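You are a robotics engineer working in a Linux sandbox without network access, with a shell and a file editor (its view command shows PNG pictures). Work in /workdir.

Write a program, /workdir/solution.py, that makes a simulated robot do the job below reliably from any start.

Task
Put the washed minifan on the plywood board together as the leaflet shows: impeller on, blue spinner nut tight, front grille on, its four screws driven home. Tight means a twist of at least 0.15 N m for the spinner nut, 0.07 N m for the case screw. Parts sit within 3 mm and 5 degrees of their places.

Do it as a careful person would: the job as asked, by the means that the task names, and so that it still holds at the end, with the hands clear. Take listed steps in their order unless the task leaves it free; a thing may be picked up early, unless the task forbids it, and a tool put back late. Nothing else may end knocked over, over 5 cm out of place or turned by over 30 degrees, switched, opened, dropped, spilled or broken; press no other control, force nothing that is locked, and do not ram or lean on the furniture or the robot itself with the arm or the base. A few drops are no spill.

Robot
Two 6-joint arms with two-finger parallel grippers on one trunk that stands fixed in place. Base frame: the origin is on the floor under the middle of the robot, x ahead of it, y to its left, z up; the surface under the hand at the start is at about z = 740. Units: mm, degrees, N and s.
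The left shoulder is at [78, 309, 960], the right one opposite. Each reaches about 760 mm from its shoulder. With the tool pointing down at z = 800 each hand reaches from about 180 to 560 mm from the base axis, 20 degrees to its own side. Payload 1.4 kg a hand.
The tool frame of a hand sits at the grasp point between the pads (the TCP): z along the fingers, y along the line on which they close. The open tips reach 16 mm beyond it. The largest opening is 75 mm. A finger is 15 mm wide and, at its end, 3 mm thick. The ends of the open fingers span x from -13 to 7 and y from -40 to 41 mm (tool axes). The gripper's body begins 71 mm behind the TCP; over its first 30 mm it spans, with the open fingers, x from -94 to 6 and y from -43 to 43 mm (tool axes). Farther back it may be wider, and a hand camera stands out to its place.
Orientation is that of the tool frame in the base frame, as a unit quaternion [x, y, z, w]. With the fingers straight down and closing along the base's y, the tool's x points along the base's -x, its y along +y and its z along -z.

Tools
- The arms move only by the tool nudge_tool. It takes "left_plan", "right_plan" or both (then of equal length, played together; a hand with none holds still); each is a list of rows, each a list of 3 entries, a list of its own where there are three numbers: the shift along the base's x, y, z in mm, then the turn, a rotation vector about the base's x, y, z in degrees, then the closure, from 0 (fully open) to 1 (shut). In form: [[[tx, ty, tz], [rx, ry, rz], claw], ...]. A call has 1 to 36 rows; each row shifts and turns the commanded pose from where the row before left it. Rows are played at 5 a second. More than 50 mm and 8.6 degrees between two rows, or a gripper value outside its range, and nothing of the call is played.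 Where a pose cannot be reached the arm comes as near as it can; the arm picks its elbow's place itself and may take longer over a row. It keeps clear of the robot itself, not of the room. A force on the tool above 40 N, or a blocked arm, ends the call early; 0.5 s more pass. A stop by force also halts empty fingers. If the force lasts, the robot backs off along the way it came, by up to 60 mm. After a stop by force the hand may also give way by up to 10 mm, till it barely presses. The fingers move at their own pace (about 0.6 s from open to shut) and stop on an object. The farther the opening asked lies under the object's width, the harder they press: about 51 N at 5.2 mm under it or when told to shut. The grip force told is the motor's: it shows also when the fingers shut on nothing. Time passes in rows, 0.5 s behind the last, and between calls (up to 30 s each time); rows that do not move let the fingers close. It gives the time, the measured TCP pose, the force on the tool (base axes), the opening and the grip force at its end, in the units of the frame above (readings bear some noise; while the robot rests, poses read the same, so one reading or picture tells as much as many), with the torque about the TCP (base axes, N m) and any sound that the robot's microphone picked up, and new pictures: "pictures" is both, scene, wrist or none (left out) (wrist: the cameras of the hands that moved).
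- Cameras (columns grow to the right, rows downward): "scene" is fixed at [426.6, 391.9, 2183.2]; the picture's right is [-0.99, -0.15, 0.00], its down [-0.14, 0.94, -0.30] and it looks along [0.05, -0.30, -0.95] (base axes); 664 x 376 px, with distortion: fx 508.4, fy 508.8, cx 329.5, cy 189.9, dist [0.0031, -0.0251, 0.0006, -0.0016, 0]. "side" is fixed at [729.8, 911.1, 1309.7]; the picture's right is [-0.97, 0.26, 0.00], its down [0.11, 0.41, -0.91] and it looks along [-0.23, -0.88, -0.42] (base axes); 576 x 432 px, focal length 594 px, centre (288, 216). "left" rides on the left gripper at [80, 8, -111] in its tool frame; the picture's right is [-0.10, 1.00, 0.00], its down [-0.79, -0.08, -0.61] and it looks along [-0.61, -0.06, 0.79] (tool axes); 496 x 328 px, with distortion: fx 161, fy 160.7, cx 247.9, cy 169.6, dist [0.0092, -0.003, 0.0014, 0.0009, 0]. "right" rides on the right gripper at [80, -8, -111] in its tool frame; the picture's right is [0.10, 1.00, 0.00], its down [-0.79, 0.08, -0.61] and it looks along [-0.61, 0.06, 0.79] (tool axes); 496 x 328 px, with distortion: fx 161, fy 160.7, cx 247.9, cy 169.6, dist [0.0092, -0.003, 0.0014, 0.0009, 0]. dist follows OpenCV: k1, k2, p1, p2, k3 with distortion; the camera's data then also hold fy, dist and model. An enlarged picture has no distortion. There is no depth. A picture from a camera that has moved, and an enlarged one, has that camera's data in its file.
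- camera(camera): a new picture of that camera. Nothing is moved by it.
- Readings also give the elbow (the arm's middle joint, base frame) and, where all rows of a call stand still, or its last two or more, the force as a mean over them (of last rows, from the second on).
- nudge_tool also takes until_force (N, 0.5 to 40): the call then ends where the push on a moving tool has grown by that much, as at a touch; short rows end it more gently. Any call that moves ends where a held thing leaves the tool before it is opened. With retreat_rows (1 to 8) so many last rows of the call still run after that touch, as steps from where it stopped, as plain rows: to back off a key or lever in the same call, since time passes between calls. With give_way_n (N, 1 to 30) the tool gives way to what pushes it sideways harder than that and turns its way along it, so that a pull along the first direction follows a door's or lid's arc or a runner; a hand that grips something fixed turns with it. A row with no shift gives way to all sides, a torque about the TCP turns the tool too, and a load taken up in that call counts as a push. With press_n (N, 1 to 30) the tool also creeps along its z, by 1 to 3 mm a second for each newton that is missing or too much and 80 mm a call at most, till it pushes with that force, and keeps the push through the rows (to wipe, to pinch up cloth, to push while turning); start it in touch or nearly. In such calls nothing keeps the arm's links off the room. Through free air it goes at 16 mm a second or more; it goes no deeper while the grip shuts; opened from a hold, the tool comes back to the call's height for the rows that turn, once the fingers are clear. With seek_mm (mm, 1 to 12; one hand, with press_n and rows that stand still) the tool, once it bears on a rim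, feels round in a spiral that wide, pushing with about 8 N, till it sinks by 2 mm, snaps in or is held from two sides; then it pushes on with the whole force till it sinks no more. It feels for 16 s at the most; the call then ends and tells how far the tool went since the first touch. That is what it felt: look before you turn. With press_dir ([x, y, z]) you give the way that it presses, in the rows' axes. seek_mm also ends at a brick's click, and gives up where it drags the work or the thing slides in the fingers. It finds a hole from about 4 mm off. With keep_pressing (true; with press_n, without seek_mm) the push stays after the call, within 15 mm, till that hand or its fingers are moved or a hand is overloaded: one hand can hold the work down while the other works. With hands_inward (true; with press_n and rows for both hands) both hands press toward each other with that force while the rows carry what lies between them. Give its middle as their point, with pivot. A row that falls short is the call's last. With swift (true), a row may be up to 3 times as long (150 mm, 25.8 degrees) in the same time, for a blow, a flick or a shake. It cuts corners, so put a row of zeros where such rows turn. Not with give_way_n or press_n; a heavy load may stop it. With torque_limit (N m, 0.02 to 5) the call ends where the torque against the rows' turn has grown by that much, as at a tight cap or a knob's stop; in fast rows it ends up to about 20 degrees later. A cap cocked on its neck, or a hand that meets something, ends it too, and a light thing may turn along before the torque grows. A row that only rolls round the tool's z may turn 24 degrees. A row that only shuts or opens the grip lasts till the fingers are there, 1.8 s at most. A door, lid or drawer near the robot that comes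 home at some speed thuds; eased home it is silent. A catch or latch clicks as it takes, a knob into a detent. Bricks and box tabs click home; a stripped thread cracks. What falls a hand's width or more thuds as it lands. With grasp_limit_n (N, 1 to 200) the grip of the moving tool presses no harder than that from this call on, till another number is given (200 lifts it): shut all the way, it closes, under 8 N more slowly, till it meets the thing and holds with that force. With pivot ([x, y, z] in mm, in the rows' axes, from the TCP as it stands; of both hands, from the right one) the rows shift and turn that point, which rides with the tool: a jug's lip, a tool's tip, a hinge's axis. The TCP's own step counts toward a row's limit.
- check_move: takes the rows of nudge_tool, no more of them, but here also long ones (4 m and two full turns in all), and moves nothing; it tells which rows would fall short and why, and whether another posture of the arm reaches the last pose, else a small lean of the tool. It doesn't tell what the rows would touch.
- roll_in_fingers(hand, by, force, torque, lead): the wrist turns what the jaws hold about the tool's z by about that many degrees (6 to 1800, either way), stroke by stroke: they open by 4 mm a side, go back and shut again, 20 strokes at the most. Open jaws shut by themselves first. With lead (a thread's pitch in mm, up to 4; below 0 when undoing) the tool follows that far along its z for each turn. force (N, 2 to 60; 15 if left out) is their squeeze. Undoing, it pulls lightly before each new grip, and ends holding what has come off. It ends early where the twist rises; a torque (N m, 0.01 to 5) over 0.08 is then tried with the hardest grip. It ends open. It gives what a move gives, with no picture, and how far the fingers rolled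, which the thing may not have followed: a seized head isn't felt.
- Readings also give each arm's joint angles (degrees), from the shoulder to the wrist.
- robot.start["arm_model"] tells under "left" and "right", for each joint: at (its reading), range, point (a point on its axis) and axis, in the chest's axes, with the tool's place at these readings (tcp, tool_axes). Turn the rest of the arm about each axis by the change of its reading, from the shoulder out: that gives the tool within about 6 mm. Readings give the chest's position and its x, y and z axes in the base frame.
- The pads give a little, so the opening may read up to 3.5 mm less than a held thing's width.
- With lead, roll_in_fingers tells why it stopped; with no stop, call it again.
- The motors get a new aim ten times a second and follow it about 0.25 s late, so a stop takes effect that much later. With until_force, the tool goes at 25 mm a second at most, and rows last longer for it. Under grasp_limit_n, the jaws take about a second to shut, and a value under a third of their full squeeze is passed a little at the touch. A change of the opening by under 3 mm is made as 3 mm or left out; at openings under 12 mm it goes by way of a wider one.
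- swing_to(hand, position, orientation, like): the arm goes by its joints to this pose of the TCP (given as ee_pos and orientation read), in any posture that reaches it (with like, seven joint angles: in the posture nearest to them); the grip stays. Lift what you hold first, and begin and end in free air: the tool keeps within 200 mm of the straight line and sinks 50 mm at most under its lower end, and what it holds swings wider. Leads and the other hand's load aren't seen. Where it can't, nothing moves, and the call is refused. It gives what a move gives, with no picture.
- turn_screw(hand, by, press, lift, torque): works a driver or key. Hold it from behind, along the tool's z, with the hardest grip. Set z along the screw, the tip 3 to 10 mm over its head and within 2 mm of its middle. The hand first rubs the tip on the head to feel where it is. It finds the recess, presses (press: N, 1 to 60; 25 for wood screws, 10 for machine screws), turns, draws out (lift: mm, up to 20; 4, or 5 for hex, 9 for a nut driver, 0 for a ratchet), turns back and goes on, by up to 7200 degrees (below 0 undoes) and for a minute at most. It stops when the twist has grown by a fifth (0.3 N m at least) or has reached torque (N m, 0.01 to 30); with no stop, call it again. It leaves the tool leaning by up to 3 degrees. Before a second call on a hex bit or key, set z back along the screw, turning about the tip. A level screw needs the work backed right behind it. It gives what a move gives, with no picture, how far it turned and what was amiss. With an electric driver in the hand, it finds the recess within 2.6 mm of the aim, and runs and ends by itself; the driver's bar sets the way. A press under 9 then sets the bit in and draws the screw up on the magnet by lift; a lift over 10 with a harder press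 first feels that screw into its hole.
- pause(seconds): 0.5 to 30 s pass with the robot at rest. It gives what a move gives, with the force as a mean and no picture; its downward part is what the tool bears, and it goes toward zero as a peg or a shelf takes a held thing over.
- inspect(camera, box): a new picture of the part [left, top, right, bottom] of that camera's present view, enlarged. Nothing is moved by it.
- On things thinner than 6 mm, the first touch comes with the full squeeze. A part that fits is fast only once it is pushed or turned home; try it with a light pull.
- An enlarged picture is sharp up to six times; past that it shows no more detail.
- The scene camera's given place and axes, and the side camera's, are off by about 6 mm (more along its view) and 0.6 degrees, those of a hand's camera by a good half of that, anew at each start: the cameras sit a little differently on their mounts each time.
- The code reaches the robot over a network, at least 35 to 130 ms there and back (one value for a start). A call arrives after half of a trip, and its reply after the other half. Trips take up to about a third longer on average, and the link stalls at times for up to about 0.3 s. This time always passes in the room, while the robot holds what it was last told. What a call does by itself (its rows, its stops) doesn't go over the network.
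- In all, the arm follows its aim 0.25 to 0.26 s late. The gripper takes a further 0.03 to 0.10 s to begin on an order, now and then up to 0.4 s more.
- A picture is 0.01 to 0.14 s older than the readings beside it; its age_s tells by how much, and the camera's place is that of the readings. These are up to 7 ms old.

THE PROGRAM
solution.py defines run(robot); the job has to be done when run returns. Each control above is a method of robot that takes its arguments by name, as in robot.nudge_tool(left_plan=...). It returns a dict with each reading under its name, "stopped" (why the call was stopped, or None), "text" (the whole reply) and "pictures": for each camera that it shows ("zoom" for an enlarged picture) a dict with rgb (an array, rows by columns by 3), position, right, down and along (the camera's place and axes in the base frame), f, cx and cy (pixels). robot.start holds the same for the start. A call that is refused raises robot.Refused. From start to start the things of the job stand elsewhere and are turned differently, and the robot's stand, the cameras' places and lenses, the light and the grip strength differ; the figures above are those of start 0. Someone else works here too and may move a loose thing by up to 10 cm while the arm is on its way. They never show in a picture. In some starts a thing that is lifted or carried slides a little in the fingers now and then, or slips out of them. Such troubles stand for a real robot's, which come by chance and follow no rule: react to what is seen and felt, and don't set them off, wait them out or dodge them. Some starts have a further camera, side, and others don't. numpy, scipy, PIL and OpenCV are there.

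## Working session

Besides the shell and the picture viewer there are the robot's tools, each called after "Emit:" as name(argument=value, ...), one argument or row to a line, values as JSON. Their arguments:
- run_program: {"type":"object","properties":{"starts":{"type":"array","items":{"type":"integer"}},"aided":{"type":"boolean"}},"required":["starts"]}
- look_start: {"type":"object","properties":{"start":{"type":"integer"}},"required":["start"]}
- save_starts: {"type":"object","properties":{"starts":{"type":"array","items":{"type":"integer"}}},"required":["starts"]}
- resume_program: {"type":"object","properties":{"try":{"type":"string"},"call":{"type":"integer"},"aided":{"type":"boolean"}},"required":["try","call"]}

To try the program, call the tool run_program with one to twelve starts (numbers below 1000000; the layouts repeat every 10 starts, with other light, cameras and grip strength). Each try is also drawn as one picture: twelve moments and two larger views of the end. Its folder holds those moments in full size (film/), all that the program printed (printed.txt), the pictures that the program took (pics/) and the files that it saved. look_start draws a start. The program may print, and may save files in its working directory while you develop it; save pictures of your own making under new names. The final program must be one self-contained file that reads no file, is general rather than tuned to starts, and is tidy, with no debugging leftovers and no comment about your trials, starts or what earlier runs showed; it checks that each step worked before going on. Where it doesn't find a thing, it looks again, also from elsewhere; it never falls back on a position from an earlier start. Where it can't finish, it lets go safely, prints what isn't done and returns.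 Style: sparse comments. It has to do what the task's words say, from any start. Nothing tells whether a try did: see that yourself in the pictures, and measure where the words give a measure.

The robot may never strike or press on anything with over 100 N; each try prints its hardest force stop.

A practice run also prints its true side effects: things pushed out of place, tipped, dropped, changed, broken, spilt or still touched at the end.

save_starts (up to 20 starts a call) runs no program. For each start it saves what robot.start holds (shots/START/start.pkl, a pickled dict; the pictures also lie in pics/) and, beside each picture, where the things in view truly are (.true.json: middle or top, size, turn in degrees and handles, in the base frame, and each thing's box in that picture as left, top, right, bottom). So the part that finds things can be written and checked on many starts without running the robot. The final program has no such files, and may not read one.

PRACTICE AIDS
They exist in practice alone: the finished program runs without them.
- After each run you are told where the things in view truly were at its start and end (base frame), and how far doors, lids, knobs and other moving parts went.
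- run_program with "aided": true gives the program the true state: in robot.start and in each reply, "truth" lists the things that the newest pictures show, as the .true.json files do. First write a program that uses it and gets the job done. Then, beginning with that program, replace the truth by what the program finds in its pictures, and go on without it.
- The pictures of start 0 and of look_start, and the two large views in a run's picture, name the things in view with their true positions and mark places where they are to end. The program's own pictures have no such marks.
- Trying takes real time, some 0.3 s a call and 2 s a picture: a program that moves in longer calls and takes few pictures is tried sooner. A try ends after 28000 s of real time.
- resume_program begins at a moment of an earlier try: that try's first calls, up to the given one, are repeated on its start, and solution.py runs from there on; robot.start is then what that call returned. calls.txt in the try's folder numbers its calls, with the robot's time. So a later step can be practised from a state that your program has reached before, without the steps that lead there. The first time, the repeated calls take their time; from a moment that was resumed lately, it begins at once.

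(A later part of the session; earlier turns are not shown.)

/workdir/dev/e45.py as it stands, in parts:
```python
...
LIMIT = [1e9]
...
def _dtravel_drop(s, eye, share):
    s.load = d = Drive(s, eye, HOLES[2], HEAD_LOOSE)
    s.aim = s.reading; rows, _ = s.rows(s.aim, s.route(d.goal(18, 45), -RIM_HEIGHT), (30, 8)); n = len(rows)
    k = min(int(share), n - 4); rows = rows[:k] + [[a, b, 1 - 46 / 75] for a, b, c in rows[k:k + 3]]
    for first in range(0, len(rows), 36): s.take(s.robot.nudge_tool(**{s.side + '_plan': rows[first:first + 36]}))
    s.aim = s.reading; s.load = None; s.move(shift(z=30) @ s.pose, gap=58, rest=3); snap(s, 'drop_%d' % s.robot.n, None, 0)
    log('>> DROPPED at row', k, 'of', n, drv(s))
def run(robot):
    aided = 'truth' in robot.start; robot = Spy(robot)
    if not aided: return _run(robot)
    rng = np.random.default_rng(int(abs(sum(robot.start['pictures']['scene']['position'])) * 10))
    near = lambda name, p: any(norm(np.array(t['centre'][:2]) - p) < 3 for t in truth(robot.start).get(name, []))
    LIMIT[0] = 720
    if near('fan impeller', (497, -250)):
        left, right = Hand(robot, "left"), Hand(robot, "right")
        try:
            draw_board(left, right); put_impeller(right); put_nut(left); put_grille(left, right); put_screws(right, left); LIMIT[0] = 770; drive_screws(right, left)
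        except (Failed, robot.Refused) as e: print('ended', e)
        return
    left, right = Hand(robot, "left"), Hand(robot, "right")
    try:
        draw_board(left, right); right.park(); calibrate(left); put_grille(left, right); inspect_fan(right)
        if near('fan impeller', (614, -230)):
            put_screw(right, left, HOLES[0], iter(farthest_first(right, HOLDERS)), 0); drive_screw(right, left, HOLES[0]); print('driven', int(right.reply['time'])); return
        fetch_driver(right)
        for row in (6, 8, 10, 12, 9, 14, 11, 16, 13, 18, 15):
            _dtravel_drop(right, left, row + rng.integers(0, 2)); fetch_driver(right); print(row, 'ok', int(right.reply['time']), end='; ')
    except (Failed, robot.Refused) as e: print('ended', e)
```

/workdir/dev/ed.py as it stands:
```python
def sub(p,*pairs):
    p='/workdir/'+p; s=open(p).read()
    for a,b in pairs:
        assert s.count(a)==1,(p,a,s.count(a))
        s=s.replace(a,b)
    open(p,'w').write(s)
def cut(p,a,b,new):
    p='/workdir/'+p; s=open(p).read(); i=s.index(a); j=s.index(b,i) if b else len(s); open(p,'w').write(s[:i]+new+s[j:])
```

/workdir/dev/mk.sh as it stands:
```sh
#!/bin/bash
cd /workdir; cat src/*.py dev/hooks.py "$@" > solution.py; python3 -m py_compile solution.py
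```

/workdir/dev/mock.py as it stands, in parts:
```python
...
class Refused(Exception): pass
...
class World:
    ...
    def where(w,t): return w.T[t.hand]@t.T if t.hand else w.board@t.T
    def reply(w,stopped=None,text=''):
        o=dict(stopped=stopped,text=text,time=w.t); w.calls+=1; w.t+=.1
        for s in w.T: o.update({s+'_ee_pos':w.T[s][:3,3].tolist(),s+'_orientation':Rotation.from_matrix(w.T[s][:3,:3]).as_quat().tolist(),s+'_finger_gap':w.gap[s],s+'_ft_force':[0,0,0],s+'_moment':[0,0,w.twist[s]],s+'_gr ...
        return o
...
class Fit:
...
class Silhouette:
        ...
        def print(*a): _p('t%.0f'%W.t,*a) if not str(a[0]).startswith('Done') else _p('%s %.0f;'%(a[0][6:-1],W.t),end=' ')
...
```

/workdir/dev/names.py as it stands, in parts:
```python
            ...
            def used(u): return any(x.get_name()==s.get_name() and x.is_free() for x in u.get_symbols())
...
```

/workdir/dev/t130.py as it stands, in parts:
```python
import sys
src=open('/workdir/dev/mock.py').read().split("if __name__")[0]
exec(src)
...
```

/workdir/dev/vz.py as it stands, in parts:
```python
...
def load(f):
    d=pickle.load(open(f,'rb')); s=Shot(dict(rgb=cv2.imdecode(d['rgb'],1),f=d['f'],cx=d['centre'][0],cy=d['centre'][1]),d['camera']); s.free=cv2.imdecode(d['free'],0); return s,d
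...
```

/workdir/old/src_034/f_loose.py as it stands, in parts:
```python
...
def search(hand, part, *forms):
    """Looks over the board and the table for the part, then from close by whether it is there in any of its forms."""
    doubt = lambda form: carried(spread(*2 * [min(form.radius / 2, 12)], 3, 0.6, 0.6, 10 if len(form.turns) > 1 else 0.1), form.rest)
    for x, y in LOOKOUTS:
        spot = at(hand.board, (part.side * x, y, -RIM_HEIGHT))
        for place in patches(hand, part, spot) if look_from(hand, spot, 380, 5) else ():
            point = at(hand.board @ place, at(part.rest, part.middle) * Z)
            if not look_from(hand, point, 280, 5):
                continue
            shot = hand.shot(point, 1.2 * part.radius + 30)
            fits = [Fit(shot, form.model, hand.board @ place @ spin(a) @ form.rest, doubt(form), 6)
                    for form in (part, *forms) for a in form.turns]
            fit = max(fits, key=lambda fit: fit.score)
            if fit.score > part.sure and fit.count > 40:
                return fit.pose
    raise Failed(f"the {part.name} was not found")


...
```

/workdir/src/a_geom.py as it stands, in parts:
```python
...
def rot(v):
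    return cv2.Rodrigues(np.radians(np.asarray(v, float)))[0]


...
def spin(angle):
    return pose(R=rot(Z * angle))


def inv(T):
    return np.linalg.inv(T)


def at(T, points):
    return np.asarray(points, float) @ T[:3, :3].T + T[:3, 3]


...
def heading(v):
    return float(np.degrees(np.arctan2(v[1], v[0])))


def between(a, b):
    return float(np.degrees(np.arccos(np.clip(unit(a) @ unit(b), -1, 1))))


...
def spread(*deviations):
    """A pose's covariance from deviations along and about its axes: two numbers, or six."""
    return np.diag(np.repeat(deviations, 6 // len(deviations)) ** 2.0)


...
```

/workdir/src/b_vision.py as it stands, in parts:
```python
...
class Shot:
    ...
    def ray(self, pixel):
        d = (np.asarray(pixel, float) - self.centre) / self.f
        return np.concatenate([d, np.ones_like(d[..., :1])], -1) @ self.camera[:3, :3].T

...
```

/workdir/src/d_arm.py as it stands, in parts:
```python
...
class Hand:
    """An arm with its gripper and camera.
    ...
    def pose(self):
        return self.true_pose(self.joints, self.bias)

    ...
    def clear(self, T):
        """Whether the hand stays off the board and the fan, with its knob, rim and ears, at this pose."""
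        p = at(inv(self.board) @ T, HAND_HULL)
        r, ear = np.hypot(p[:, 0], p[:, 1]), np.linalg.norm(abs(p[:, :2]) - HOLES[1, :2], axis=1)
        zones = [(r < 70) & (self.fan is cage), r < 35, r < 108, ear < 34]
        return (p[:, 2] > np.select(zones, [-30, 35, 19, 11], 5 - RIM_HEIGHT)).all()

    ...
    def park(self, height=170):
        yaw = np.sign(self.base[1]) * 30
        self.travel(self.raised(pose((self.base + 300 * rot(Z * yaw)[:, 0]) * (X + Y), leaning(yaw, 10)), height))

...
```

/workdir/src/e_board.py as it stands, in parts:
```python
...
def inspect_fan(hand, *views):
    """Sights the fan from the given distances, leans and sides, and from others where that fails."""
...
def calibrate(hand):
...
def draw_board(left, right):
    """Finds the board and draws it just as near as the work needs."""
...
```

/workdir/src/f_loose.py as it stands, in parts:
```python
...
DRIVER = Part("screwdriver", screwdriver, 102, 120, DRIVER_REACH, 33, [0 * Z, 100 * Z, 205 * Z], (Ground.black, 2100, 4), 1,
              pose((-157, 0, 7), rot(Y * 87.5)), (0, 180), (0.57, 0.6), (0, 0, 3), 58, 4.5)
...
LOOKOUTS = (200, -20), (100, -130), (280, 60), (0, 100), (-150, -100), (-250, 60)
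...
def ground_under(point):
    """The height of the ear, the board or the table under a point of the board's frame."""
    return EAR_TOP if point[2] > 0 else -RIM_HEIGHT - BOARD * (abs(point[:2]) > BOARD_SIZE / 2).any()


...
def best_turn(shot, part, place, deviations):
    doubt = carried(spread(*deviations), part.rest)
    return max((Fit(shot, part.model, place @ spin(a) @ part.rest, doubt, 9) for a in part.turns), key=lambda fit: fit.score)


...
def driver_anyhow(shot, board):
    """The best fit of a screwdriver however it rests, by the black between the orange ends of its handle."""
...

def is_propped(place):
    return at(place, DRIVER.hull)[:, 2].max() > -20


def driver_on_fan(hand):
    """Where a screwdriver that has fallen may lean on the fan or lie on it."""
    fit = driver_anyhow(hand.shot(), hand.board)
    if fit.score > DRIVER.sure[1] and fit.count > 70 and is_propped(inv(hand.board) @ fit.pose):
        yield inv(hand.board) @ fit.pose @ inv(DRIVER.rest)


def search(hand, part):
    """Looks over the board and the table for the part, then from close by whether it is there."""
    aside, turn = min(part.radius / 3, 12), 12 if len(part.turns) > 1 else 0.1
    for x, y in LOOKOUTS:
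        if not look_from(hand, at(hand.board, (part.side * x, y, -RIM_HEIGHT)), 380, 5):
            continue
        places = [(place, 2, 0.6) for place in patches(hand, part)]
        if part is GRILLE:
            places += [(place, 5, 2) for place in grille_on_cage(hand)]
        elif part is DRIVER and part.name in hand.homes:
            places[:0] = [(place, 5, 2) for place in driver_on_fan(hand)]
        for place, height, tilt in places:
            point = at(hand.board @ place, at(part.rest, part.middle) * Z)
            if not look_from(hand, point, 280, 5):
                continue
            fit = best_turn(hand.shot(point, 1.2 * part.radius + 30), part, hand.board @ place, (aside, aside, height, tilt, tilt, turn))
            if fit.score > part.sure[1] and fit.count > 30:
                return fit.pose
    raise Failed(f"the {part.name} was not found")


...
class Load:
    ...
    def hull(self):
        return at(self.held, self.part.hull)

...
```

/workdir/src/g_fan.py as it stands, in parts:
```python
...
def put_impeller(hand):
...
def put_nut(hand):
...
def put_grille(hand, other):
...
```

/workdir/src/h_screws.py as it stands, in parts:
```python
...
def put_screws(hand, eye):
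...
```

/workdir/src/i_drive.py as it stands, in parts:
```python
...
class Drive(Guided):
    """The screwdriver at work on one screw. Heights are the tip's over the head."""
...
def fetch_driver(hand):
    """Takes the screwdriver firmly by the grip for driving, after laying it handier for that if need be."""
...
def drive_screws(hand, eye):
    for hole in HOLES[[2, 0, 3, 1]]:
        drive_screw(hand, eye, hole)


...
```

```bash
cd /workdir; python3 - <<'E'
exec(open('dev/ed.py').read())
s=open('src/f_loose.py').read()
a=s.index('def is_propped'); b=s.index('def search(hand, part):')
s=s[:a]+'''def is_propped(place):
    return any(z > -5 and np.hypot(x, y) < 140 for x, y, z in at(place, DRIVER.hull))


def driver_on_fan(shot, board):
    """Yields the fit of a screwdriver that has fallen so that it leans on the fan or lies on it."""
    fit = driver_anyhow(shot, board)
    if fit.score > 0.68 and fit.count > 70 and is_propped(inv(board) @ fit.pose):
        yield fit


'''+s[b:]
open('src/f_loose.py','w').write(s)
sub('src/f_loose.py',
('''        elif part is DRIVER and part.name in hand.homes:
            places[:0] = [(place, 5, 2) for place in driver_on_fan(hand)]
''','''        if may_lean:
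            places += [(inv(hand.board) @ fit.pose @ inv(part.rest), 5, 2) for fit in driver_on_fan(hand.shot(), hand.board)]
'''),
('''    for x, y in LOOKOUTS:
''','''    may_lean = part is DRIVER and part.name in hand.homes
    for x, y in LOOKOUTS:
'''),
('''            fit = best_turn(hand.shot(point, 1.2 * part.radius + 30), part, hand.board @ place, (aside, aside, height, tilt, tilt, turn))
''','''            shot = hand.shot(point, 1.2 * part.radius + 30)
            fit = best_turn(shot, part, hand.board @ place, (aside, aside, height, tilt, tilt, turn))
            if may_lean and fit.score < 0.7:
                fit = next(driver_on_fan(shot, hand.board), fit)
'''))
E
cat > dev/t142.py <<'E'
exec(open('/workdir/dev/vz.py').read())
from multiprocessing import Pool
def one(fs):
    shot,d=load(fs[0]); m=d['meta']; flat=max(d['score'],load(fs[1])[1]['score'])
    if flat>0.78: return fs[0][14:22],round(flat,2),0,0,False,0
    fit=driver_anyhow(shot,m['board']); T=inv(m['board'])@fit.pose
    return fs[0][14:22],round(flat,2),round(fit.score,2),fit.count,bool(is_propped(T)),at(T,DRIVER.hull[::2]).round().ravel()
fs=[f for f in sorted(glob.glob('runs/055_start*/f*_screwdriver.pkl')) if pickle.load(open(f,'rb'))['tries']==9]; fs=list(zip(fs[::2],fs[1::2])); print(len(fs))
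R=Pool(os.cpu_count()).map(one,fs)
for r in R:
    if r[4] and r[2]>0.5: print(*r)
print(sorted(float(r[1]) for r in R if r[1]>0.45))
E
OMP_NUM_THREADS=1 python3 dev/t142.py; grep -n "def search\|def look\|def seize\|class World\|def nudge_tool\|def inspect\|\.dr\b" dev/mock.py
```

```text
145
154/f099 0.26 0.88 86 True [218.  23. -85.  72. -66.  27.]
154/f106 0.34 0.82 103 True [216.  23. -87.  71. -67.  27.]
154/f116 0.31 0.77 138 True [217.  25. -90.  78. -67.  29.]
158/f123 0.35 0.74 138 True [236.  44. -92.  96. -69.   7.]
158/f125 0.3 0.83 43 True [214.  48. -96. 108. -76.  29.]
158/f127 0.39 0.52 81 True [-11.  98.  34. 150. 171. -71.]
158/f130 0.3 0.69 138 True [230.  41. -98.  98. -69.  14.]
158/f132 0.22 0.81 52 True [218.  48. -94. 104. -74.  25.]
158/f137 0.34 0.7 136 True [228.  42. -99. 100. -67.  17.]
158/f144 0.31 0.69 136 True [229.  43. -96.  99. -68.  16.]
159/f054 0.64 0.79 140 True [ 96. -72.   3. 280. -53. -85.]
159/f058 0.64 0.75 140 True [ 98. -75.  11. 279. -54. -83.]
159/f062 0.65 0.77 140 True [ 94. -71.   0. 280. -53. -86.]
159/f066 0.65 0.79 140 True [ 95. -71.  -0. 280. -52. -85.]
159/f070 0.63 0.79 140 True [ 98. -75.  10. 279. -54. -83.]
159/f074 0.63 0.79 140 True [ 98. -74.  10. 279. -54. -83.]
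159/f078 0.63 0.78 140 True [ 98. -74.  11. 280. -54. -82.]
159/f082 0.64 0.76 140 True [ 98. -74.  10. 280. -54. -83.]
[0.6, 0.6, 0.6, 0.61, 0.63, 0.63, 0.63, 0.63, 0.63, 0.63, 0.64, 0.64, 0.64, 0.64, 0.64, 0.64, 0.65, 0.65, 0.65, 0.66, 0.66, 0.66, 0.67, 0.67, 0.68, 0.68, 0.68, 0.69, 0.69, 0.69, 0.69, 0.69, 0.7, 0.7, 0.7, 0.7, 0.7, 0.71, 0.71, 0.72, 0.72, 0.72, 0.72, 0.72, 0.72, 0.72, 0.72, 0.72, 0.72, 0.72, 0.72, 0.72, 0.72, 0.72, 0.72, 0.72, 0.72, 0.73, 0.73, 0.73, 0.73, 0.73, 0.73, 0.73, 0.73, 0.74, 0.74, 0.74, 0.74, 0.74, 0.74, 0.74, 0.74, 0.75, 0.75, 0.75, 0.75, 0.75, 0.75, 0.75, 0.76, 0.76, 0.76, 0.76, 0.76, 0.77, 0.77, 0.77, 0.77, 0.78, 0.78, 0.78, 0.79, 0.79, 0.79, 0.79, 0.79, 0.79, 0.8, 0.8, 0.8, 0.8, 0.8, 0.8, 0.81, 0.81, 0.81, 0.81, 0.82, 0.82, 0.82, 0.82, 0.82, 0.83, 0.84, 0.84, 0.84, 0.85, 0.87, 0.87, 0.88]
8:class World:
19:        w.imp,w.nut,w.gr,w.dr=w.things[:4]; w.screws=w.things[4:]; w.dr0=w.board@w.dr.T
64:    def nudge_tool(w,swift=False,torque_limit=None,grasp_limit_n=None,**k):
79:                if t is w.dr:
104:                    for x,pt in [(x,x.part) for x in w.things]+[(w.dr,p) for p in DRIVER_BY_SHAFT]:
112:    def inspect(w,camera,box):
120:        paint(w.board,90,-50,0,(220,200,30)); paint(w.where(w.gr),105,5,15,(220,200,30)); paint(w.where(w.imp),52,15,25,(220,220,220)); paint(w.where(w.nut),14,0,19,(20,60,200)); paint(w.where(w.dr),16,127,190,(30,30,30))
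127:        c={cage:[w.board] if w.gr.on!='fan' else [],holders:[w.board],open_fingers:[guess],grille:[w.where(w.gr)],impeller:[w.where(w.imp)],nut:[w.where(w.nut)],driver_tip:[w.where(w.dr)],screwdriver:[w.where(w.dr)],
153:        print('\n  sim %.0f s, %d calls, %d pics, cpu %.0f'%(W.t,W.calls,W.pics,time.time()-t0),'board',offset(W.board0,W.board),'driver',at(inv(W.dr0)@W.where(W.dr),DRIVER.middle)-DRIVER.middle,[round(float(t.T[2,3]),1) for t in W.things],flush=True)
```

```bash
cd /workdir; python3 - <<'E'
exec(open('dev/ed.py').read())
sub('src/f_loose.py',
('''    if fit.score > 0.68 and fit.count > 70 and is_propped(inv(board) @ fit.pose):
        yield fit
''','''    place, ray = inv(board) @ fit.pose, shot.camera[:3, 3] - at(fit.pose, DRIVER.grip)
    if fit.score > 0.68 and fit.count > 70 and is_propped(place):
        sunk = max(0, *(ground_under(p) + 4 - p[2] for p in at(place, DRIVER.hull)))  # one picture tells little of the depth
        fit.pose = pose(sunk * ray / ray[2]) @ fit.pose
        yield fit
'''))
E
sed -n 60,155p dev/mock.py | cut -c1-230
```

```text
            if part in(LYING_SCREW,DRIVER): yaw=w.rng.uniform(0,360) if fell else heading(T[:3,2])
            if not fell and abs(m[2]+87-at(part.rest,part.middle)[2])>6: print('   !! released in the air',part.name,m)
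            t.T=pose((m[0],m[1],-87-14*(abs(m[:2])>BOARD_SIZE/2).any()))@spin(yaw)@pose(-at(part.rest,part.middle)*X)@part.rest
        w.say('fell' if fell else 'released',t.part.name,t.on,t.T[:3,3])
    def nudge_tool(w,swift=False,torque_limit=None,grasp_limit_n=None,**k):
        (name,rows),=k.items(); s=name[:-5]; json.dumps(rows,allow_nan=False); assert 1<=len(rows)<=36
        for a,b,c in rows:
            if norm(a)>50*(1+2*swift) or norm(b)>8.6*(1+2*swift) or not 0<=c<=1: traceback.print_stack(limit=5); raise Refused('row %s'%[a,b,c])
        w.t+=.5; tw0=w.twist[s]
        for a,b,c in rows:
            w.t+=.2; old=w.T[s]; cmd=getattr(w,'cmd'+s,old); cmd=pose(cmd[:3,3]+a,rot(b)@cmd[:3,:3]); why=w.short(s,cmd)
            if why:
                print('   !! short',s,why,[f.name for f in traceback.extract_stack()[-7:-2]]); setattr(w,'cmd'+s,old); return w.reply(text='out of reach')
            setattr(w,'cmd'+s,cmd); w.T[s]=cmd; t=w.held[s]
            o='left' if s=='right' else 'right'; d=np.linalg.norm(at(cmd,np.vstack([HAND_HULL,[0,0,15]]))[:,None]-at(w.T[o],np.vstack([HAND_HULL,[0,0,15]])),axis=2).min()
            if d<50: print('   !! hands near',int(d),[f.name for f in traceback.extract_stack()[-7:-2]])
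            if t=='peg': w.board=w.board@drawn((cmd[:3,3]-old[:3,3])@w.board[:3,:3]*(X+Y))
            elif t:
                p=at(inv(w.board),w.where(t)[:3,3]); floor=-1e3; sc=None
                if t is w.dr:
                    for x in w.screws:
                        if norm((x.T[:3,3]-p)[:2])<(8 if getattr(w,'inrec',0) else 3): sc=x; floor=x.T[2,3]+SCREW-1.5
                elif t in w.screws:
                    if np.linalg.norm((HOLES-p)[:,:2],axis=1).min()<8: floor=HEAD_LOOSE-SCREW+8*w.caught
                elif norm(p[:2])<8: floor={w.imp:IMPELLER_SEAT+39*w.caught,w.nut:max(NUT_START-t.turns,NUT_SEAT)+4*w.caught,w.gr:5*w.caught}[t]
                touch=p[2]<floor; w.inrec=touch
                if touch: w.T[s]=shift(z=floor-p[2])@cmd
                if touch and sc: w.T[s]=pose(w.board[:3,:3]@((sc.T[:3,3]-p)*(X+Y)))@w.T[s]
                if p[2]>floor+6: w.caught=w.rng.random()<w.catch and t.on!='fan'
                x=sc if sc else t if t is w.nut else None; w.twist[s]=0
                if touch and x:
                    x.turns-=b[2]/360; full=5.5 if x is w.nut else 4.3/.7; w.twist[s]=min(max(x.turns-full,0)*360*.01,.5)
                    if sc: sc.T[2,3]=max(HEAD_LOOSE-.7*x.turns,HEAD_HOME)-SCREW
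                    if torque_limit and w.twist[s]-tw0>torque_limit: setattr(w,'cmd'+s,w.T[s]); return w.reply('torque')
                if not touch and t.fall is not None and norm(a)>4 and p[2]>-70:
                    t.fall-=1
                    if t.fall<0: w.drop(s,True); w.gap[s]=0; return w.reply('what it held has left the tool')
            want=75*(1-c)
            if t:
                if want>w.gap[s]+1: w.drop(s,t!='peg' and 'dtravel' in sys._getframe(1).f_code.co_name); w.gap[s]=want
            else:
                if want<w.gap[s]-1:
                    q=at(inv(cmd)@w.board,PEG-6*Z)
                    if norm(q-(0,0,10))<10 and want<17: w.held[s]='peg'; want=17
                    for x,pt in [(x,x.part) for x in w.things]+[(w.dr,p) for p in DRIVER_BY_SHAFT]:
                        q=at(inv(cmd)@w.where(x),pt.grip)
                        if not x.hand and abs(q[1])<5 and norm(q-(0,0,10))<12 and want<pt.width<w.gap[s]:
                            x.T=inv(cmd)@w.where(x); x.hand=s; w.held[s]=x; want=pt.width-1.5; w.caught=False
                            x.fall=w.rng.integers(2,25) if w.rng.random()<w.slip and x.on!='fan' else None
                            if x.on!='fan': w.say('grasped',x.part.name,q)
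                w.gap[s]=want
        return w.reply()
    def inspect(w,camera,box):
        P=w.start['pictures'][camera]; C=w.T[camera]@w.mount[camera]; w.pics+=1; w.t+=.25
        assert 0<=box[0]<box[2]<=496 and 0<=box[1]<box[3]<=328,box
        k=496/(box[2]-box[0]); im=np.zeros((int((box[3]-box[1])*k),496,3),np.uint8); im[:]=(190,150,100)
        d=dict(rgb=im,position=C[:3,3],right=C[:3,0],down=C[:3,1],along=C[:3,2],f=P['f']*k,cx=(P['cx']-box[0])*k,cy=(P['cy']-box[1])*k); sh=Shot(d)
        def paint(T,r,z0,z1,col):
            p=at(T,[q+z*Z for q in circle(r) for z in(z0,z1)])
            if sh.local(p)[:,2].min()>10: cv2.fillConvexPoly(im,cv2.convexHull(np.clip(sh.pixel(p),-3e3,3e3).astype(np.int32)),col)
        paint(w.board,90,-50,0,(220,200,30)); paint(w.where(w.gr),105,5,15,(220,200,30)); paint(w.where(w.imp),52,15,25,(220,220,220)); paint(w.where(w.nut),14,0,19,(20,60,200)); paint(w.where(w.dr),16,127,190,(30,30,30))
        for s in w.screws: paint(w.where(s),3.2,0,18,(150,150,150))
        o=w.reply(); o['pictures']=dict(zoom=d); return o
Hand.pushing=lambda s,T,p,f:pose(f/3)@T
class Fit:
    def __init__(s,shot,model,guess,doubt,tries=4):
        assert doubt.shape==(6,6) and np.isfinite(doubt).all(); w=W
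        c={cage:[w.board] if w.gr.on!='fan' else [],holders:[w.board],open_fingers:[guess],grille:[w.where(w.gr)],impeller:[w.where(w.imp)],nut:[w.where(w.nut)],driver_tip:[w.where(w.dr)],screwdriver:[w.where(w.dr)],
           head_on_ear:[w.where(x) for x in w.screws if x.on=='hole'],shank:[w.where(x) for x in w.screws],ear:[w.board@pose(h,rot(Z*heading(h))) for h in HOLES],screw_in_holder:[w.where(x) for x in w.screws if x.on=='holder']}[mo
        s.pose,s.score,s.count,s.information=guess,.2,len(Edges(shot,model,guess).points),np.linalg.inv(spread(.5,.2))
        for T in c:
            a=offset(T,guess)[5]
            if model in(cage,grille): T=T@spin(a-wrap(a,90))
            elif model not in (holders,ear):
                for _ in range(3): T=T@spin(offset(T,guess)[5])
            x=offset(guess,T)
            if x@np.linalg.inv(doubt+spread(.5,.5))@x<20 and w.rng.random()>=w.blind:
                s.pose,s.count=T,len(Edges(shot,model,T).points); s.score=.9 if s.count>8 else 0
        if s.score<.5 or s.count<30: w.say('fit',model.__name__,s.score,s.count)
class Silhouette:
    def __init__(s,shot,poses,reach):
        s.score,s.pose=0,poses[0]; w=W
        for x in w.screws:
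            T=w.where(x); m=at(T,MID_SCREW)
            if not x.on and not x.hand and norm((m-at(poses[0],MID_SCREW))[:2])<reach and shot.sees(shot.pixel(m)) and min(between(T[:3,2],P[:3,2]) for P in poses)<20 and w.rng.random()>=w.blind: s.score,s.pose=.75,T
if __name__=='__main__':
    kw=eval('dict(%s)'%(sys.argv[2] if len(sys.argv)>2 else ''))
    for n in eval(sys.argv[1]):
        t0=time.time(); print('== start',n); W=World(n%20,**dict(dict(seed=n),**kw)); _p=print
        def print(*a): _p('t%.0f'%W.t,*a) if not str(a[0]).startswith('Done') else _p('%s %.0f;'%(a[0][6:-1],W.t),end=' ')
        try: run(W)
        except Exception: traceback.print_exc()
        print=_p
        print('\n  sim %.0f s, %d calls, %d pics, cpu %.0f'%(W.t,W.calls,W.pics,time.time()-t0),'board',offset(W.board0,W.board),'driver',at(inv(W.dr0)@W.where(W.dr),DRIVER.middle)-DRIVER.middle,[round(float(t.T[2,3]),1) for t in 
```

```bash
cd /workdir; cat > dev/t143.py <<'E'
import sys
exec(open('/workdir/dev/mock.py').read().split("if __name__")[0])
_td=take_driver; used=[]
def take_driver(hand,part,seen,grip): used.append(int(part.grip[2])); return _td(hand,part,seen,grip)
def driver_anyhow(shot,board): return Fit(shot,screwdriver,W.where(W.dr),spread(1,1))
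for n in eval(sys.argv[1]):
    W=World(n); L,R=Hand(W,'left'),Hand(W,'right'); draw_board(L,R); R.fan=grille; W.gr.on='fan'; W.gr.T=np.eye(4); R.homes[DRIVER.name]=W.dr.T
    print('board',W.board[:3,3],heading(W.board[:3,0]))
    for tip,end in [((218,23,-84),(72,-66,27)),((232,44,-84),(96,-62,27)),((96,-75,12),(280,-54,-77)),((270,0,-84),(95,0,28)),((92,10,15),(275,10,-77)),((90,70,12),(265,20,-77)),((240,-60,-84),(80,10,28)),((60,-130,10),(55,72,36)),((270,78,-84),(90,-18,-75)),((152,-100,-84),(234,87,-75)),((288,80,-84),(179,-92,-75))]:
        d=np.subtract(end,tip); W.dr.T=pose(tip)@spin(heading(d))@pose(R=rot(Y*between(d,Z))); used.clear(); t=W.t; c=time.time()
        try: fetch_driver(R); out='%3.0f s'%(W.t-t)
        except Failed as e: out=str(e)
        W.dr.hand=None; W.held['right']=None; R.load=None
        print('  tip',tip,'end',end,used,out,'cpu %.0f'%(time.time()-c),flush=True)
E
export OMP_NUM_THREADS=1; (timeout 170 python3 dev/t143.py "[4]" > v/m1.txt 2>&1 &  timeout 170 python3 dev/t143.py "[8]" > v/m2.txt 2>&1; wait); cat v/m1.txt v/m2.txt
```

```text
board [498.5 -29.3 841. ] -131.2314253565755
  tip (218, 23, -84) end (72, -66, 27) [60, 157]  50 s cpu 1
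  tip (232, 44, -84) end (96, -62, 27) [157, 157]  50 s cpu 1
  tip (96, -75, 12) end (280, -54, -77) [157, 157]  51 s cpu 1
  tip (270, 0, -84) end (95, 0, 28) [157, 157]  50 s cpu 1
  tip (92, 10, 15) end (275, 10, -77) [157, 157]  51 s cpu 1
  tip (90, 70, 12) end (265, 20, -77) [157, 157]  53 s cpu 1
  tip (240, -60, -84) end (80, 10, 28) [157, 157]  48 s cpu 1
  tip (60, -130, 10) end (55, 72, 36) [157, 157]  51 s cpu 1
  tip (270, 78, -84) end (90, -18, -75) [157, 157]  56 s cpu 1
  tip (152, -100, -84) end (234, 87, -75) [157, 157]  53 s cpu 1
  tip (288, 80, -84) end (179, -92, -75) [157, 157]  51 s cpu 1
board [498.8 -32.2 841. ] -135.5946731364107
  tip (218, 23, -84) end (72, -66, 27) [60, 157]  49 s cpu 1
  tip (232, 44, -84) end (96, -62, 27) [157, 157]  50 s cpu 1
  tip (96, -75, 12) end (280, -54, -77) [157, 157]  51 s cpu 1
  tip (270, 0, -84) end (95, 0, 28) [157, 157]  50 s cpu 1
  tip (92, 10, 15) end (275, 10, -77) [157, 157]  51 s cpu 1
  tip (90, 70, 12) end (265, 20, -77) [157, 157]  53 s cpu 1
  tip (240, -60, -84) end (80, 10, 28) [157, 157]  48 s cpu 1
  tip (60, -130, 10) end (55, 72, 36) [157, 157]  51 s cpu 1
  tip (270, 78, -84) end (90, -18, -75) [157, 157]  55 s cpu 1
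  tip (152, -100, -84) end (234, 87, -75) [157, 157]  54 s cpu 1
  tip (288, 80, -84) end (179, -92, -75) [157, 157]  50 s cpu 1
```

```bash
cd /workdir; grep -h ">> take_driver" runs/055_start*/log.txt | awk '$5=="True"{print $4,$6}' | sort | uniq -c; python3 - <<'E'
s=open('dev/e45.py').read()
a=s.index("    LIMIT[0] = 720")
s=s[:a]+'''    LIMIT[0] = 620
    left, right = Hand(robot, "left"), Hand(robot, "right")
    try:
        if near('fan impeller', (614, -230)):
            LIMIT[0] = 1350
            draw_board(left, right); put_impeller(right); put_nut(left); put_grille(left, right); put_screws(right, left)
            _st = Drive.strokes
            def st(s, n):
                if s.hand.reply['time'] > 1350: raise robot.Refused('time')
                return _st(s, n)
            Drive.strokes = st
            drive_screws(right, left); return
        draw_board(left, right); put_impeller(right); right.park(); calibrate(left); put_grille(left, right); inspect_fan(right)
        fetch_driver(right)
        for row in (12, 13, 11, 14, 12, 15, 13, 10, 16, 12):
            _dtravel_drop(right, left, row + rng.integers(0, 2)); fetch_driver(right); print(row, 'ok', int(right.reply['time']), end='; ')
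    except (Failed, robot.Refused) as e: print('ended', e)
'''
open('dev/e46.py','w').write(s)
E
sed -n 1,113p src/g_fan.py | grep -n "def put_impeller" -A16; dev/mk.sh dev/watch.py dev/e46.py; python3 dev/names.py
```

```text
      5 157.0 29.1
      1 157.0 29.2
      2 157.0 29.3
      1 157.0 30.5
      2 157.0 31.4
      3 157.0 31.5
      3 157.0 31.6
      1 157.0 31.7
      2 157.0 31.8
      3 157.0 32.0
      1 157.0 32.2
      2 157.0 32.3
      8 157.0 32.4
     10 157.0 32.5
      4 157.0 32.6
      2 157.0 32.7
     10 157.0 32.8
      1 157.0 32.9
      5 157.0 33.0
      1 60.0 4.9
      2 60.0 5.0
      1 60.0 5.1
31:def put_impeller(hand):
32-    seen = None
33-    for _ in range(4):
34-        load, seen = pick(hand, IMPELLER, seen=seen), None
35-        if not load.set_on(25, 4, -6, -8):
36-            load.lay()
37-            continue
38-        hand.move(load.goal(IMPELLER_SEAT - 5), pace=(3, 2), rest=1)
39-        load.let_go()
40-        seen, seated = on_shaft(hand, IMPELLER, IMPELLER_SEAT)
41-        if seated:
42-            return hand.park()
43-    raise Failed("the impeller does not go onto its shaft")
44-
45-
46-def arc(step, start, end, pose_at):
47-    return [pose_at(a) for a in np.linspace(start, end, int(np.ceil(abs(end - start) / step)) + 1)[1:]]
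unused local step in slopes
unused local zero in slopes
unused local radius in circle
unused local ring in cylinder
unused local g in lambda
unused local b in lambda
unused local g in lambda
unused local g in lambda
unused local skin in finger_room
unused local gap in gripper_hulls
unused local solids in leeway
unused local ground in find_board
unused local rim in grille_on_cage
unused local place in upright_grip
unused local pose_at in arc
unused local proud in find_heads
unused local play in put_screws
longest line 136
```

Emit:
run_program(
  starts=[147,150,153,154,158,159],
  aided=true,
)

```text
start 147: the program ran to its end; ended at 1413 s after 1085 calls; force stops 0; side effects: wf driver is still touched; picture: runs/056_start147/film.png
truly, at the start (base frame, mm): fan impeller middle [614.0, -230.0, 769.0], turned -101.0 degrees; front grille middle [630.0, 236.0, 773.0], turned -101.0 degrees; spinner nut middle [465.0, 151.0, 763.0], turned -26.0 degrees; case screw middle [474.0, -167.0, 773.0], turned -101.0 degrees; case screw middle [425.0, -157.0, 773.0], turned -101.0 degrees; case screw middle [465.0, -211.0, 773.0], turned -101.0 degrees; case screw middle [416.0, -201.0, 773.0], turned -101.0 degrees; cross screwdriver middle [518.0, -328.0, 769.0], turned -11.0 degrees; motor cage middle [590.0, -11.0, 797.0], turned -101.0 degrees; fan board middle [581.0, -10.0, 780.0], turned -101.0 degrees
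truly, at the end (base frame, mm): fan impeller middle [498.0, -71.0, 815.0], turned -68.0 degrees; front grille middle [499.0, -71.0, 854.0], turned -102.0 degrees; spinner nut middle [498.0, -71.0, 839.0], turned 5.0 degrees; case screw middle [589.0, -13.0, 844.0], turned 103.0 degrees; case screw middle [440.0, 20.0, 846.0], turned -80.0 degrees; case screw middle [556.0, -162.0, 846.0], turned -92.0 degrees; case screw middle [408.0, -129.0, 842.0], turned -141.0 degrees; cross screwdriver middle [590.0, -14.0, 968.0], turned -104.0 degrees; motor cage middle [507.0, -73.0, 797.0], turned -102.0 degrees; fan board middle [499.0, -71.0, 780.0], turned -102.0 degrees; fan leaflet middle [881.0, -102.0, 873.0], turned -95.0 degrees
ended time

start 150: the program ran to its end; ended at 628 s after 483 calls; force stops 0; side effects: wf driver was dropped, not set down; picture: runs/056_start150/film.png
truly, at the start (base frame, mm): fan impeller middle [490.0, -245.0, 769.0], turned -139.0 degrees; front grille middle [790.0, 112.0, 773.0], turned -139.0 degrees; spinner nut middle [606.0, 134.0, 763.0], turned -139.0 degrees; case screw middle [418.0, -108.0, 773.0], turned -139.0 degrees; case screw middle [386.0, -70.0, 773.0], turned -139.0 degrees; case screw middle [384.0, -138.0, 773.0], turned -139.0 degrees; case screw middle [352.0, -100.0, 773.0], turned -139.0 degrees; cross screwdriver middle [353.0, -263.0, 769.0], turned -49.0 degrees; motor cage middle [606.0, -58.0, 797.0], turned -139.0 degrees; fan board middle [600.0, -51.0, 780.0], turned -139.0 degrees; perfume box middle [140.0, -479.0, 758.0], turned -142.0 degrees
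truly, at the end (base frame, mm): fan impeller middle [501.0, -111.0, 815.0], turned -102.0 degrees; front grille middle [500.0, -111.0, 854.0], turned -131.0 degrees; spinner nut middle [484.0, 74.0, 763.0], turned -132.0 degrees; case screw middle [328.0, -194.0, 773.0], turned -131.0 degrees; case screw middle [290.0, -162.0, 773.0], turned -126.0 degrees; case screw middle [298.0, -227.0, 773.0], turned -131.0 degrees; case screw middle [261.0, -194.0, 773.0], turned -131.0 degrees; cross screwdriver middle [392.0, -239.0, 770.0], turned 170.0 degrees; motor cage middle [507.0, -117.0, 797.0], turned -131.0 degrees; fan board middle [500.0, -111.0, 780.0], turned -131.0 degrees; fan leaflet middle [780.0, -283.0, 873.0], turned -132.0 degrees; perfume box middle [140.0, -479.0, 758.0], turned -142.0 degrees
12 ok 330; 13 ok 401; 11 ok 473; 14 ok 557; 12 ok 621; ended time

start 153: the program ran to its end; ended at 626 s after 496 calls; force stops 0; side effects: wf driver was dropped, not set down; picture: runs/056_start153/film.png
truly, at the start (base frame, mm): fan impeller middle [656.0, -107.0, 769.0], turned -95.0 degrees; front grille middle [625.0, 358.0, 773.0], turned -95.0 degrees; spinner nut middle [477.0, 247.0, 763.0], turned -95.0 degrees; case screw middle [506.0, -102.0, 773.0], turned -95.0 degrees; perfume box middle [566.0, -517.0, 758.0], turned -98.0 degrees; soap box middle [555.0, -636.0, 754.0], turned -91.0 degrees; cross screwdriver middle [570.0, -214.0, 769.0], turned -5.0 degrees
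truly, at the end (base frame, mm): fan impeller middle [479.0, -29.0, 815.0], turned -65.0 degrees; front grille middle [479.0, -29.0, 854.0], turned -95.0 degrees; spinner nut middle [356.0, 110.0, 763.0], turned -95.0 degrees; case screw middle [388.0, -196.0, 773.0], turned -95.0 degrees; case screw middle [384.0, -241.0, 773.0], turned -95.0 degrees; cross screwdriver middle [453.0, -213.0, 769.0], turned 146.0 degrees; motor cage middle [487.0, -29.0, 797.0], turned -95.0 degrees; fan board middle [479.0, -29.0, 780.0], turned -95.0 degrees; perfume box middle [566.0, -517.0, 758.0], turned -98.0 degrees; hair oil box middle [651.0, -525.0, 757.0], turned -93.0 degrees
truly, parts that move: brown carton left bottom flap turns from 90 (shut) to 0 (open) degrees: 0 at the start, 0 to 0 on the way, 0 at the end
12 ok 324; 13 ok 439; 11 ok 551; 14 ok 619; ended time

start 154: the program ran to its end; ended at 621 s after 649 calls; force stops 0; side effects: none; picture: runs/056_start154/film.png
truly, at the start (base frame, mm): fan impeller middle [525.0, -180.0, 769.0], turned -135.0 degrees; front grille middle [796.0, 199.0, 773.0], turned -135.0 degrees; spinner nut middle [618.0, 223.0, 763.0], turned -77.0 degrees; cross screwdriver middle [390.0, -209.0, 769.0], turned -45.0 degrees; motor cage middle [626.0, 16.0, 797.0], turned -135.0 degrees; fan board middle [620.0, 22.0, 780.0], turned -135.0 degrees; perfume box middle [195.0, -441.0, 758.0], turned -138.0 degrees
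truly, at the end (base frame, mm): fan impeller middle [491.0, -31.0, 815.0], turned -107.0 degrees; front grille middle [502.0, -36.0, 858.0], turned -135.0 degrees; spinner nut middle [474.0, 171.0, 763.0], turned -72.0 degrees; case screw middle [322.0, -119.0, 773.0], turned -128.0 degrees; case screw middle [283.0, -87.0, 773.0], turned -130.0 degrees; case screw middle [293.0, -153.0, 773.0], turned -129.0 degrees; case screw middle [255.0, -122.0, 773.0], turned -129.0 degrees; cross screwdriver middle [370.0, -277.0, 767.0], turned -75.0 degrees; motor cage middle [498.0, -36.0, 797.0], turned -130.0 degrees; fan board middle [491.0, -31.0, 780.0], turned -129.0 degrees; perfume box middle [195.0, -441.0, 758.0], turned -138.0 degrees; hair oil box middle [255.0, -501.0, 757.0], turned -133.0 degrees; serum box middle [316.0, -560.0, 755.0], turned -132.0 degrees; soap box middle [111.0, -526.0, 754.0], turned -131.0 degrees; night cream box middle [171.0, -586.0, 760.0], turned -128.0 degrees; mascara box middle [376.0, -620.0, 751.0], turned -130.0 degrees
truly, parts that move: brown carton left wall turns from 90 (shut) to 0 (open) degrees: 2 at the start, 2 to 2 on the way, 2 at the end
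12 ok 302; 13 ok 405; 11 ok 468; 14 ok 531; ended time

start 158: the program ran to its end; ended at 624 s after 477 calls; force stops 0; side effects: wf driver was dropped, not set down; picture: runs/056_start158/film.png
truly, at the start (base frame, mm): fan impeller middle [494.0, -202.0, 769.0], turned -137.0 degrees; front grille middle [806.0, 162.0, 773.0], turned -61.0 degrees; spinner nut middle [596.0, 181.0, 763.0], turned -137.0 degrees; case screw middle [418.0, -68.0, 773.0], turned -137.0 degrees; case screw middle [384.0, -32.0, 773.0], turned -137.0 degrees; case screw middle [385.0, -99.0, 773.0], turned -137.0 degrees; case screw middle [351.0, -62.0, 773.0], turned -137.0 degrees; cross screwdriver middle [359.0, -225.0, 769.0], turned -47.0 degrees; motor cage middle [603.0, -11.0, 797.0], turned -137.0 degrees; perfume box middle [155.0, -449.0, 758.0], turned -140.0 degrees; fan board middle [598.0, -4.0, 780.0], turned -137.0 degrees
truly, at the end (base frame, mm): fan impeller middle [499.0, -39.0, 815.0], turned -112.0 degrees; front grille middle [499.0, -38.0, 854.0], turned -44.0 degrees; spinner nut middle [488.0, 146.0, 763.0], turned -134.0 degrees; case screw middle [324.0, -115.0, 773.0], turned -134.0 degrees; case screw middle [287.0, -80.0, 773.0], turned -134.0 degrees; case screw middle [293.0, -147.0, 773.0], turned -134.0 degrees; case screw middle [257.0, -113.0, 773.0], turned -134.0 degrees; cross screwdriver middle [359.0, -275.0, 770.0], turned -79.0 degrees; motor cage middle [505.0, -44.0, 797.0], turned -134.0 degrees; fan board middle [498.0, -39.0, 780.0], turned -133.0 degrees; perfume box middle [155.0, -449.0, 758.0], turned -140.0 degrees; hair oil box middle [212.0, -511.0, 757.0], turned -135.0 degrees
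12 ok 299; 13 ok 372; 11 ok 448; 14 ok 528; ended time

start 159: the program ran to its end; ended at 444 s after 375 calls; force stops 0; side effects: wf driver was dropped, not set down; picture: runs/056_start159/film.png
truly, at the start (base frame, mm): fan impeller middle [668.0, -205.0, 769.0], turned -99.0 degrees; front grille middle [664.0, 261.0, 773.0], turned -99.0 degrees; spinner nut middle [510.0, 159.0, 763.0], turned -99.0 degrees; case screw middle [525.0, -147.0, 773.0], turned -99.0 degrees; case screw middle [475.0, -139.0, 773.0], turned -99.0 degrees; case screw middle [518.0, -192.0, 773.0], turned -99.0 degrees; case screw middle [468.0, -184.0, 773.0], turned -99.0 degrees; perfume box middle [554.0, -609.0, 758.0], turned -102.0 degrees; cross screwdriver middle [576.0, -307.0, 769.0], turned -9.0 degrees
truly, at the end (base frame, mm): fan impeller middle [516.0, -78.0, 815.0], turned -61.0 degrees; front grille middle [516.0, -78.0, 854.0], turned -100.0 degrees; spinner nut middle [407.0, 72.0, 763.0], turned -101.0 degrees; case screw middle [410.0, -237.0, 773.0], turned -100.0 degrees; case screw middle [361.0, -228.0, 773.0], turned -100.0 degrees; case screw middle [402.0, -281.0, 773.0], turned -101.0 degrees; case screw middle [353.0, -272.0, 773.0], turned -100.0 degrees; cross screwdriver middle [475.0, -190.0, 762.0], turned 177.0 degrees; motor cage middle [524.0, -80.0, 797.0], turned -100.0 degrees; fan board middle [515.0, -78.0, 780.0], turned -100.0 degrees; fan leaflet middle [912.0, -19.0, 873.0], turned -95.0 degrees
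12 ok 303; 13 ok 366; 11 ok 430; ended the screwdriver lies out of reach
```

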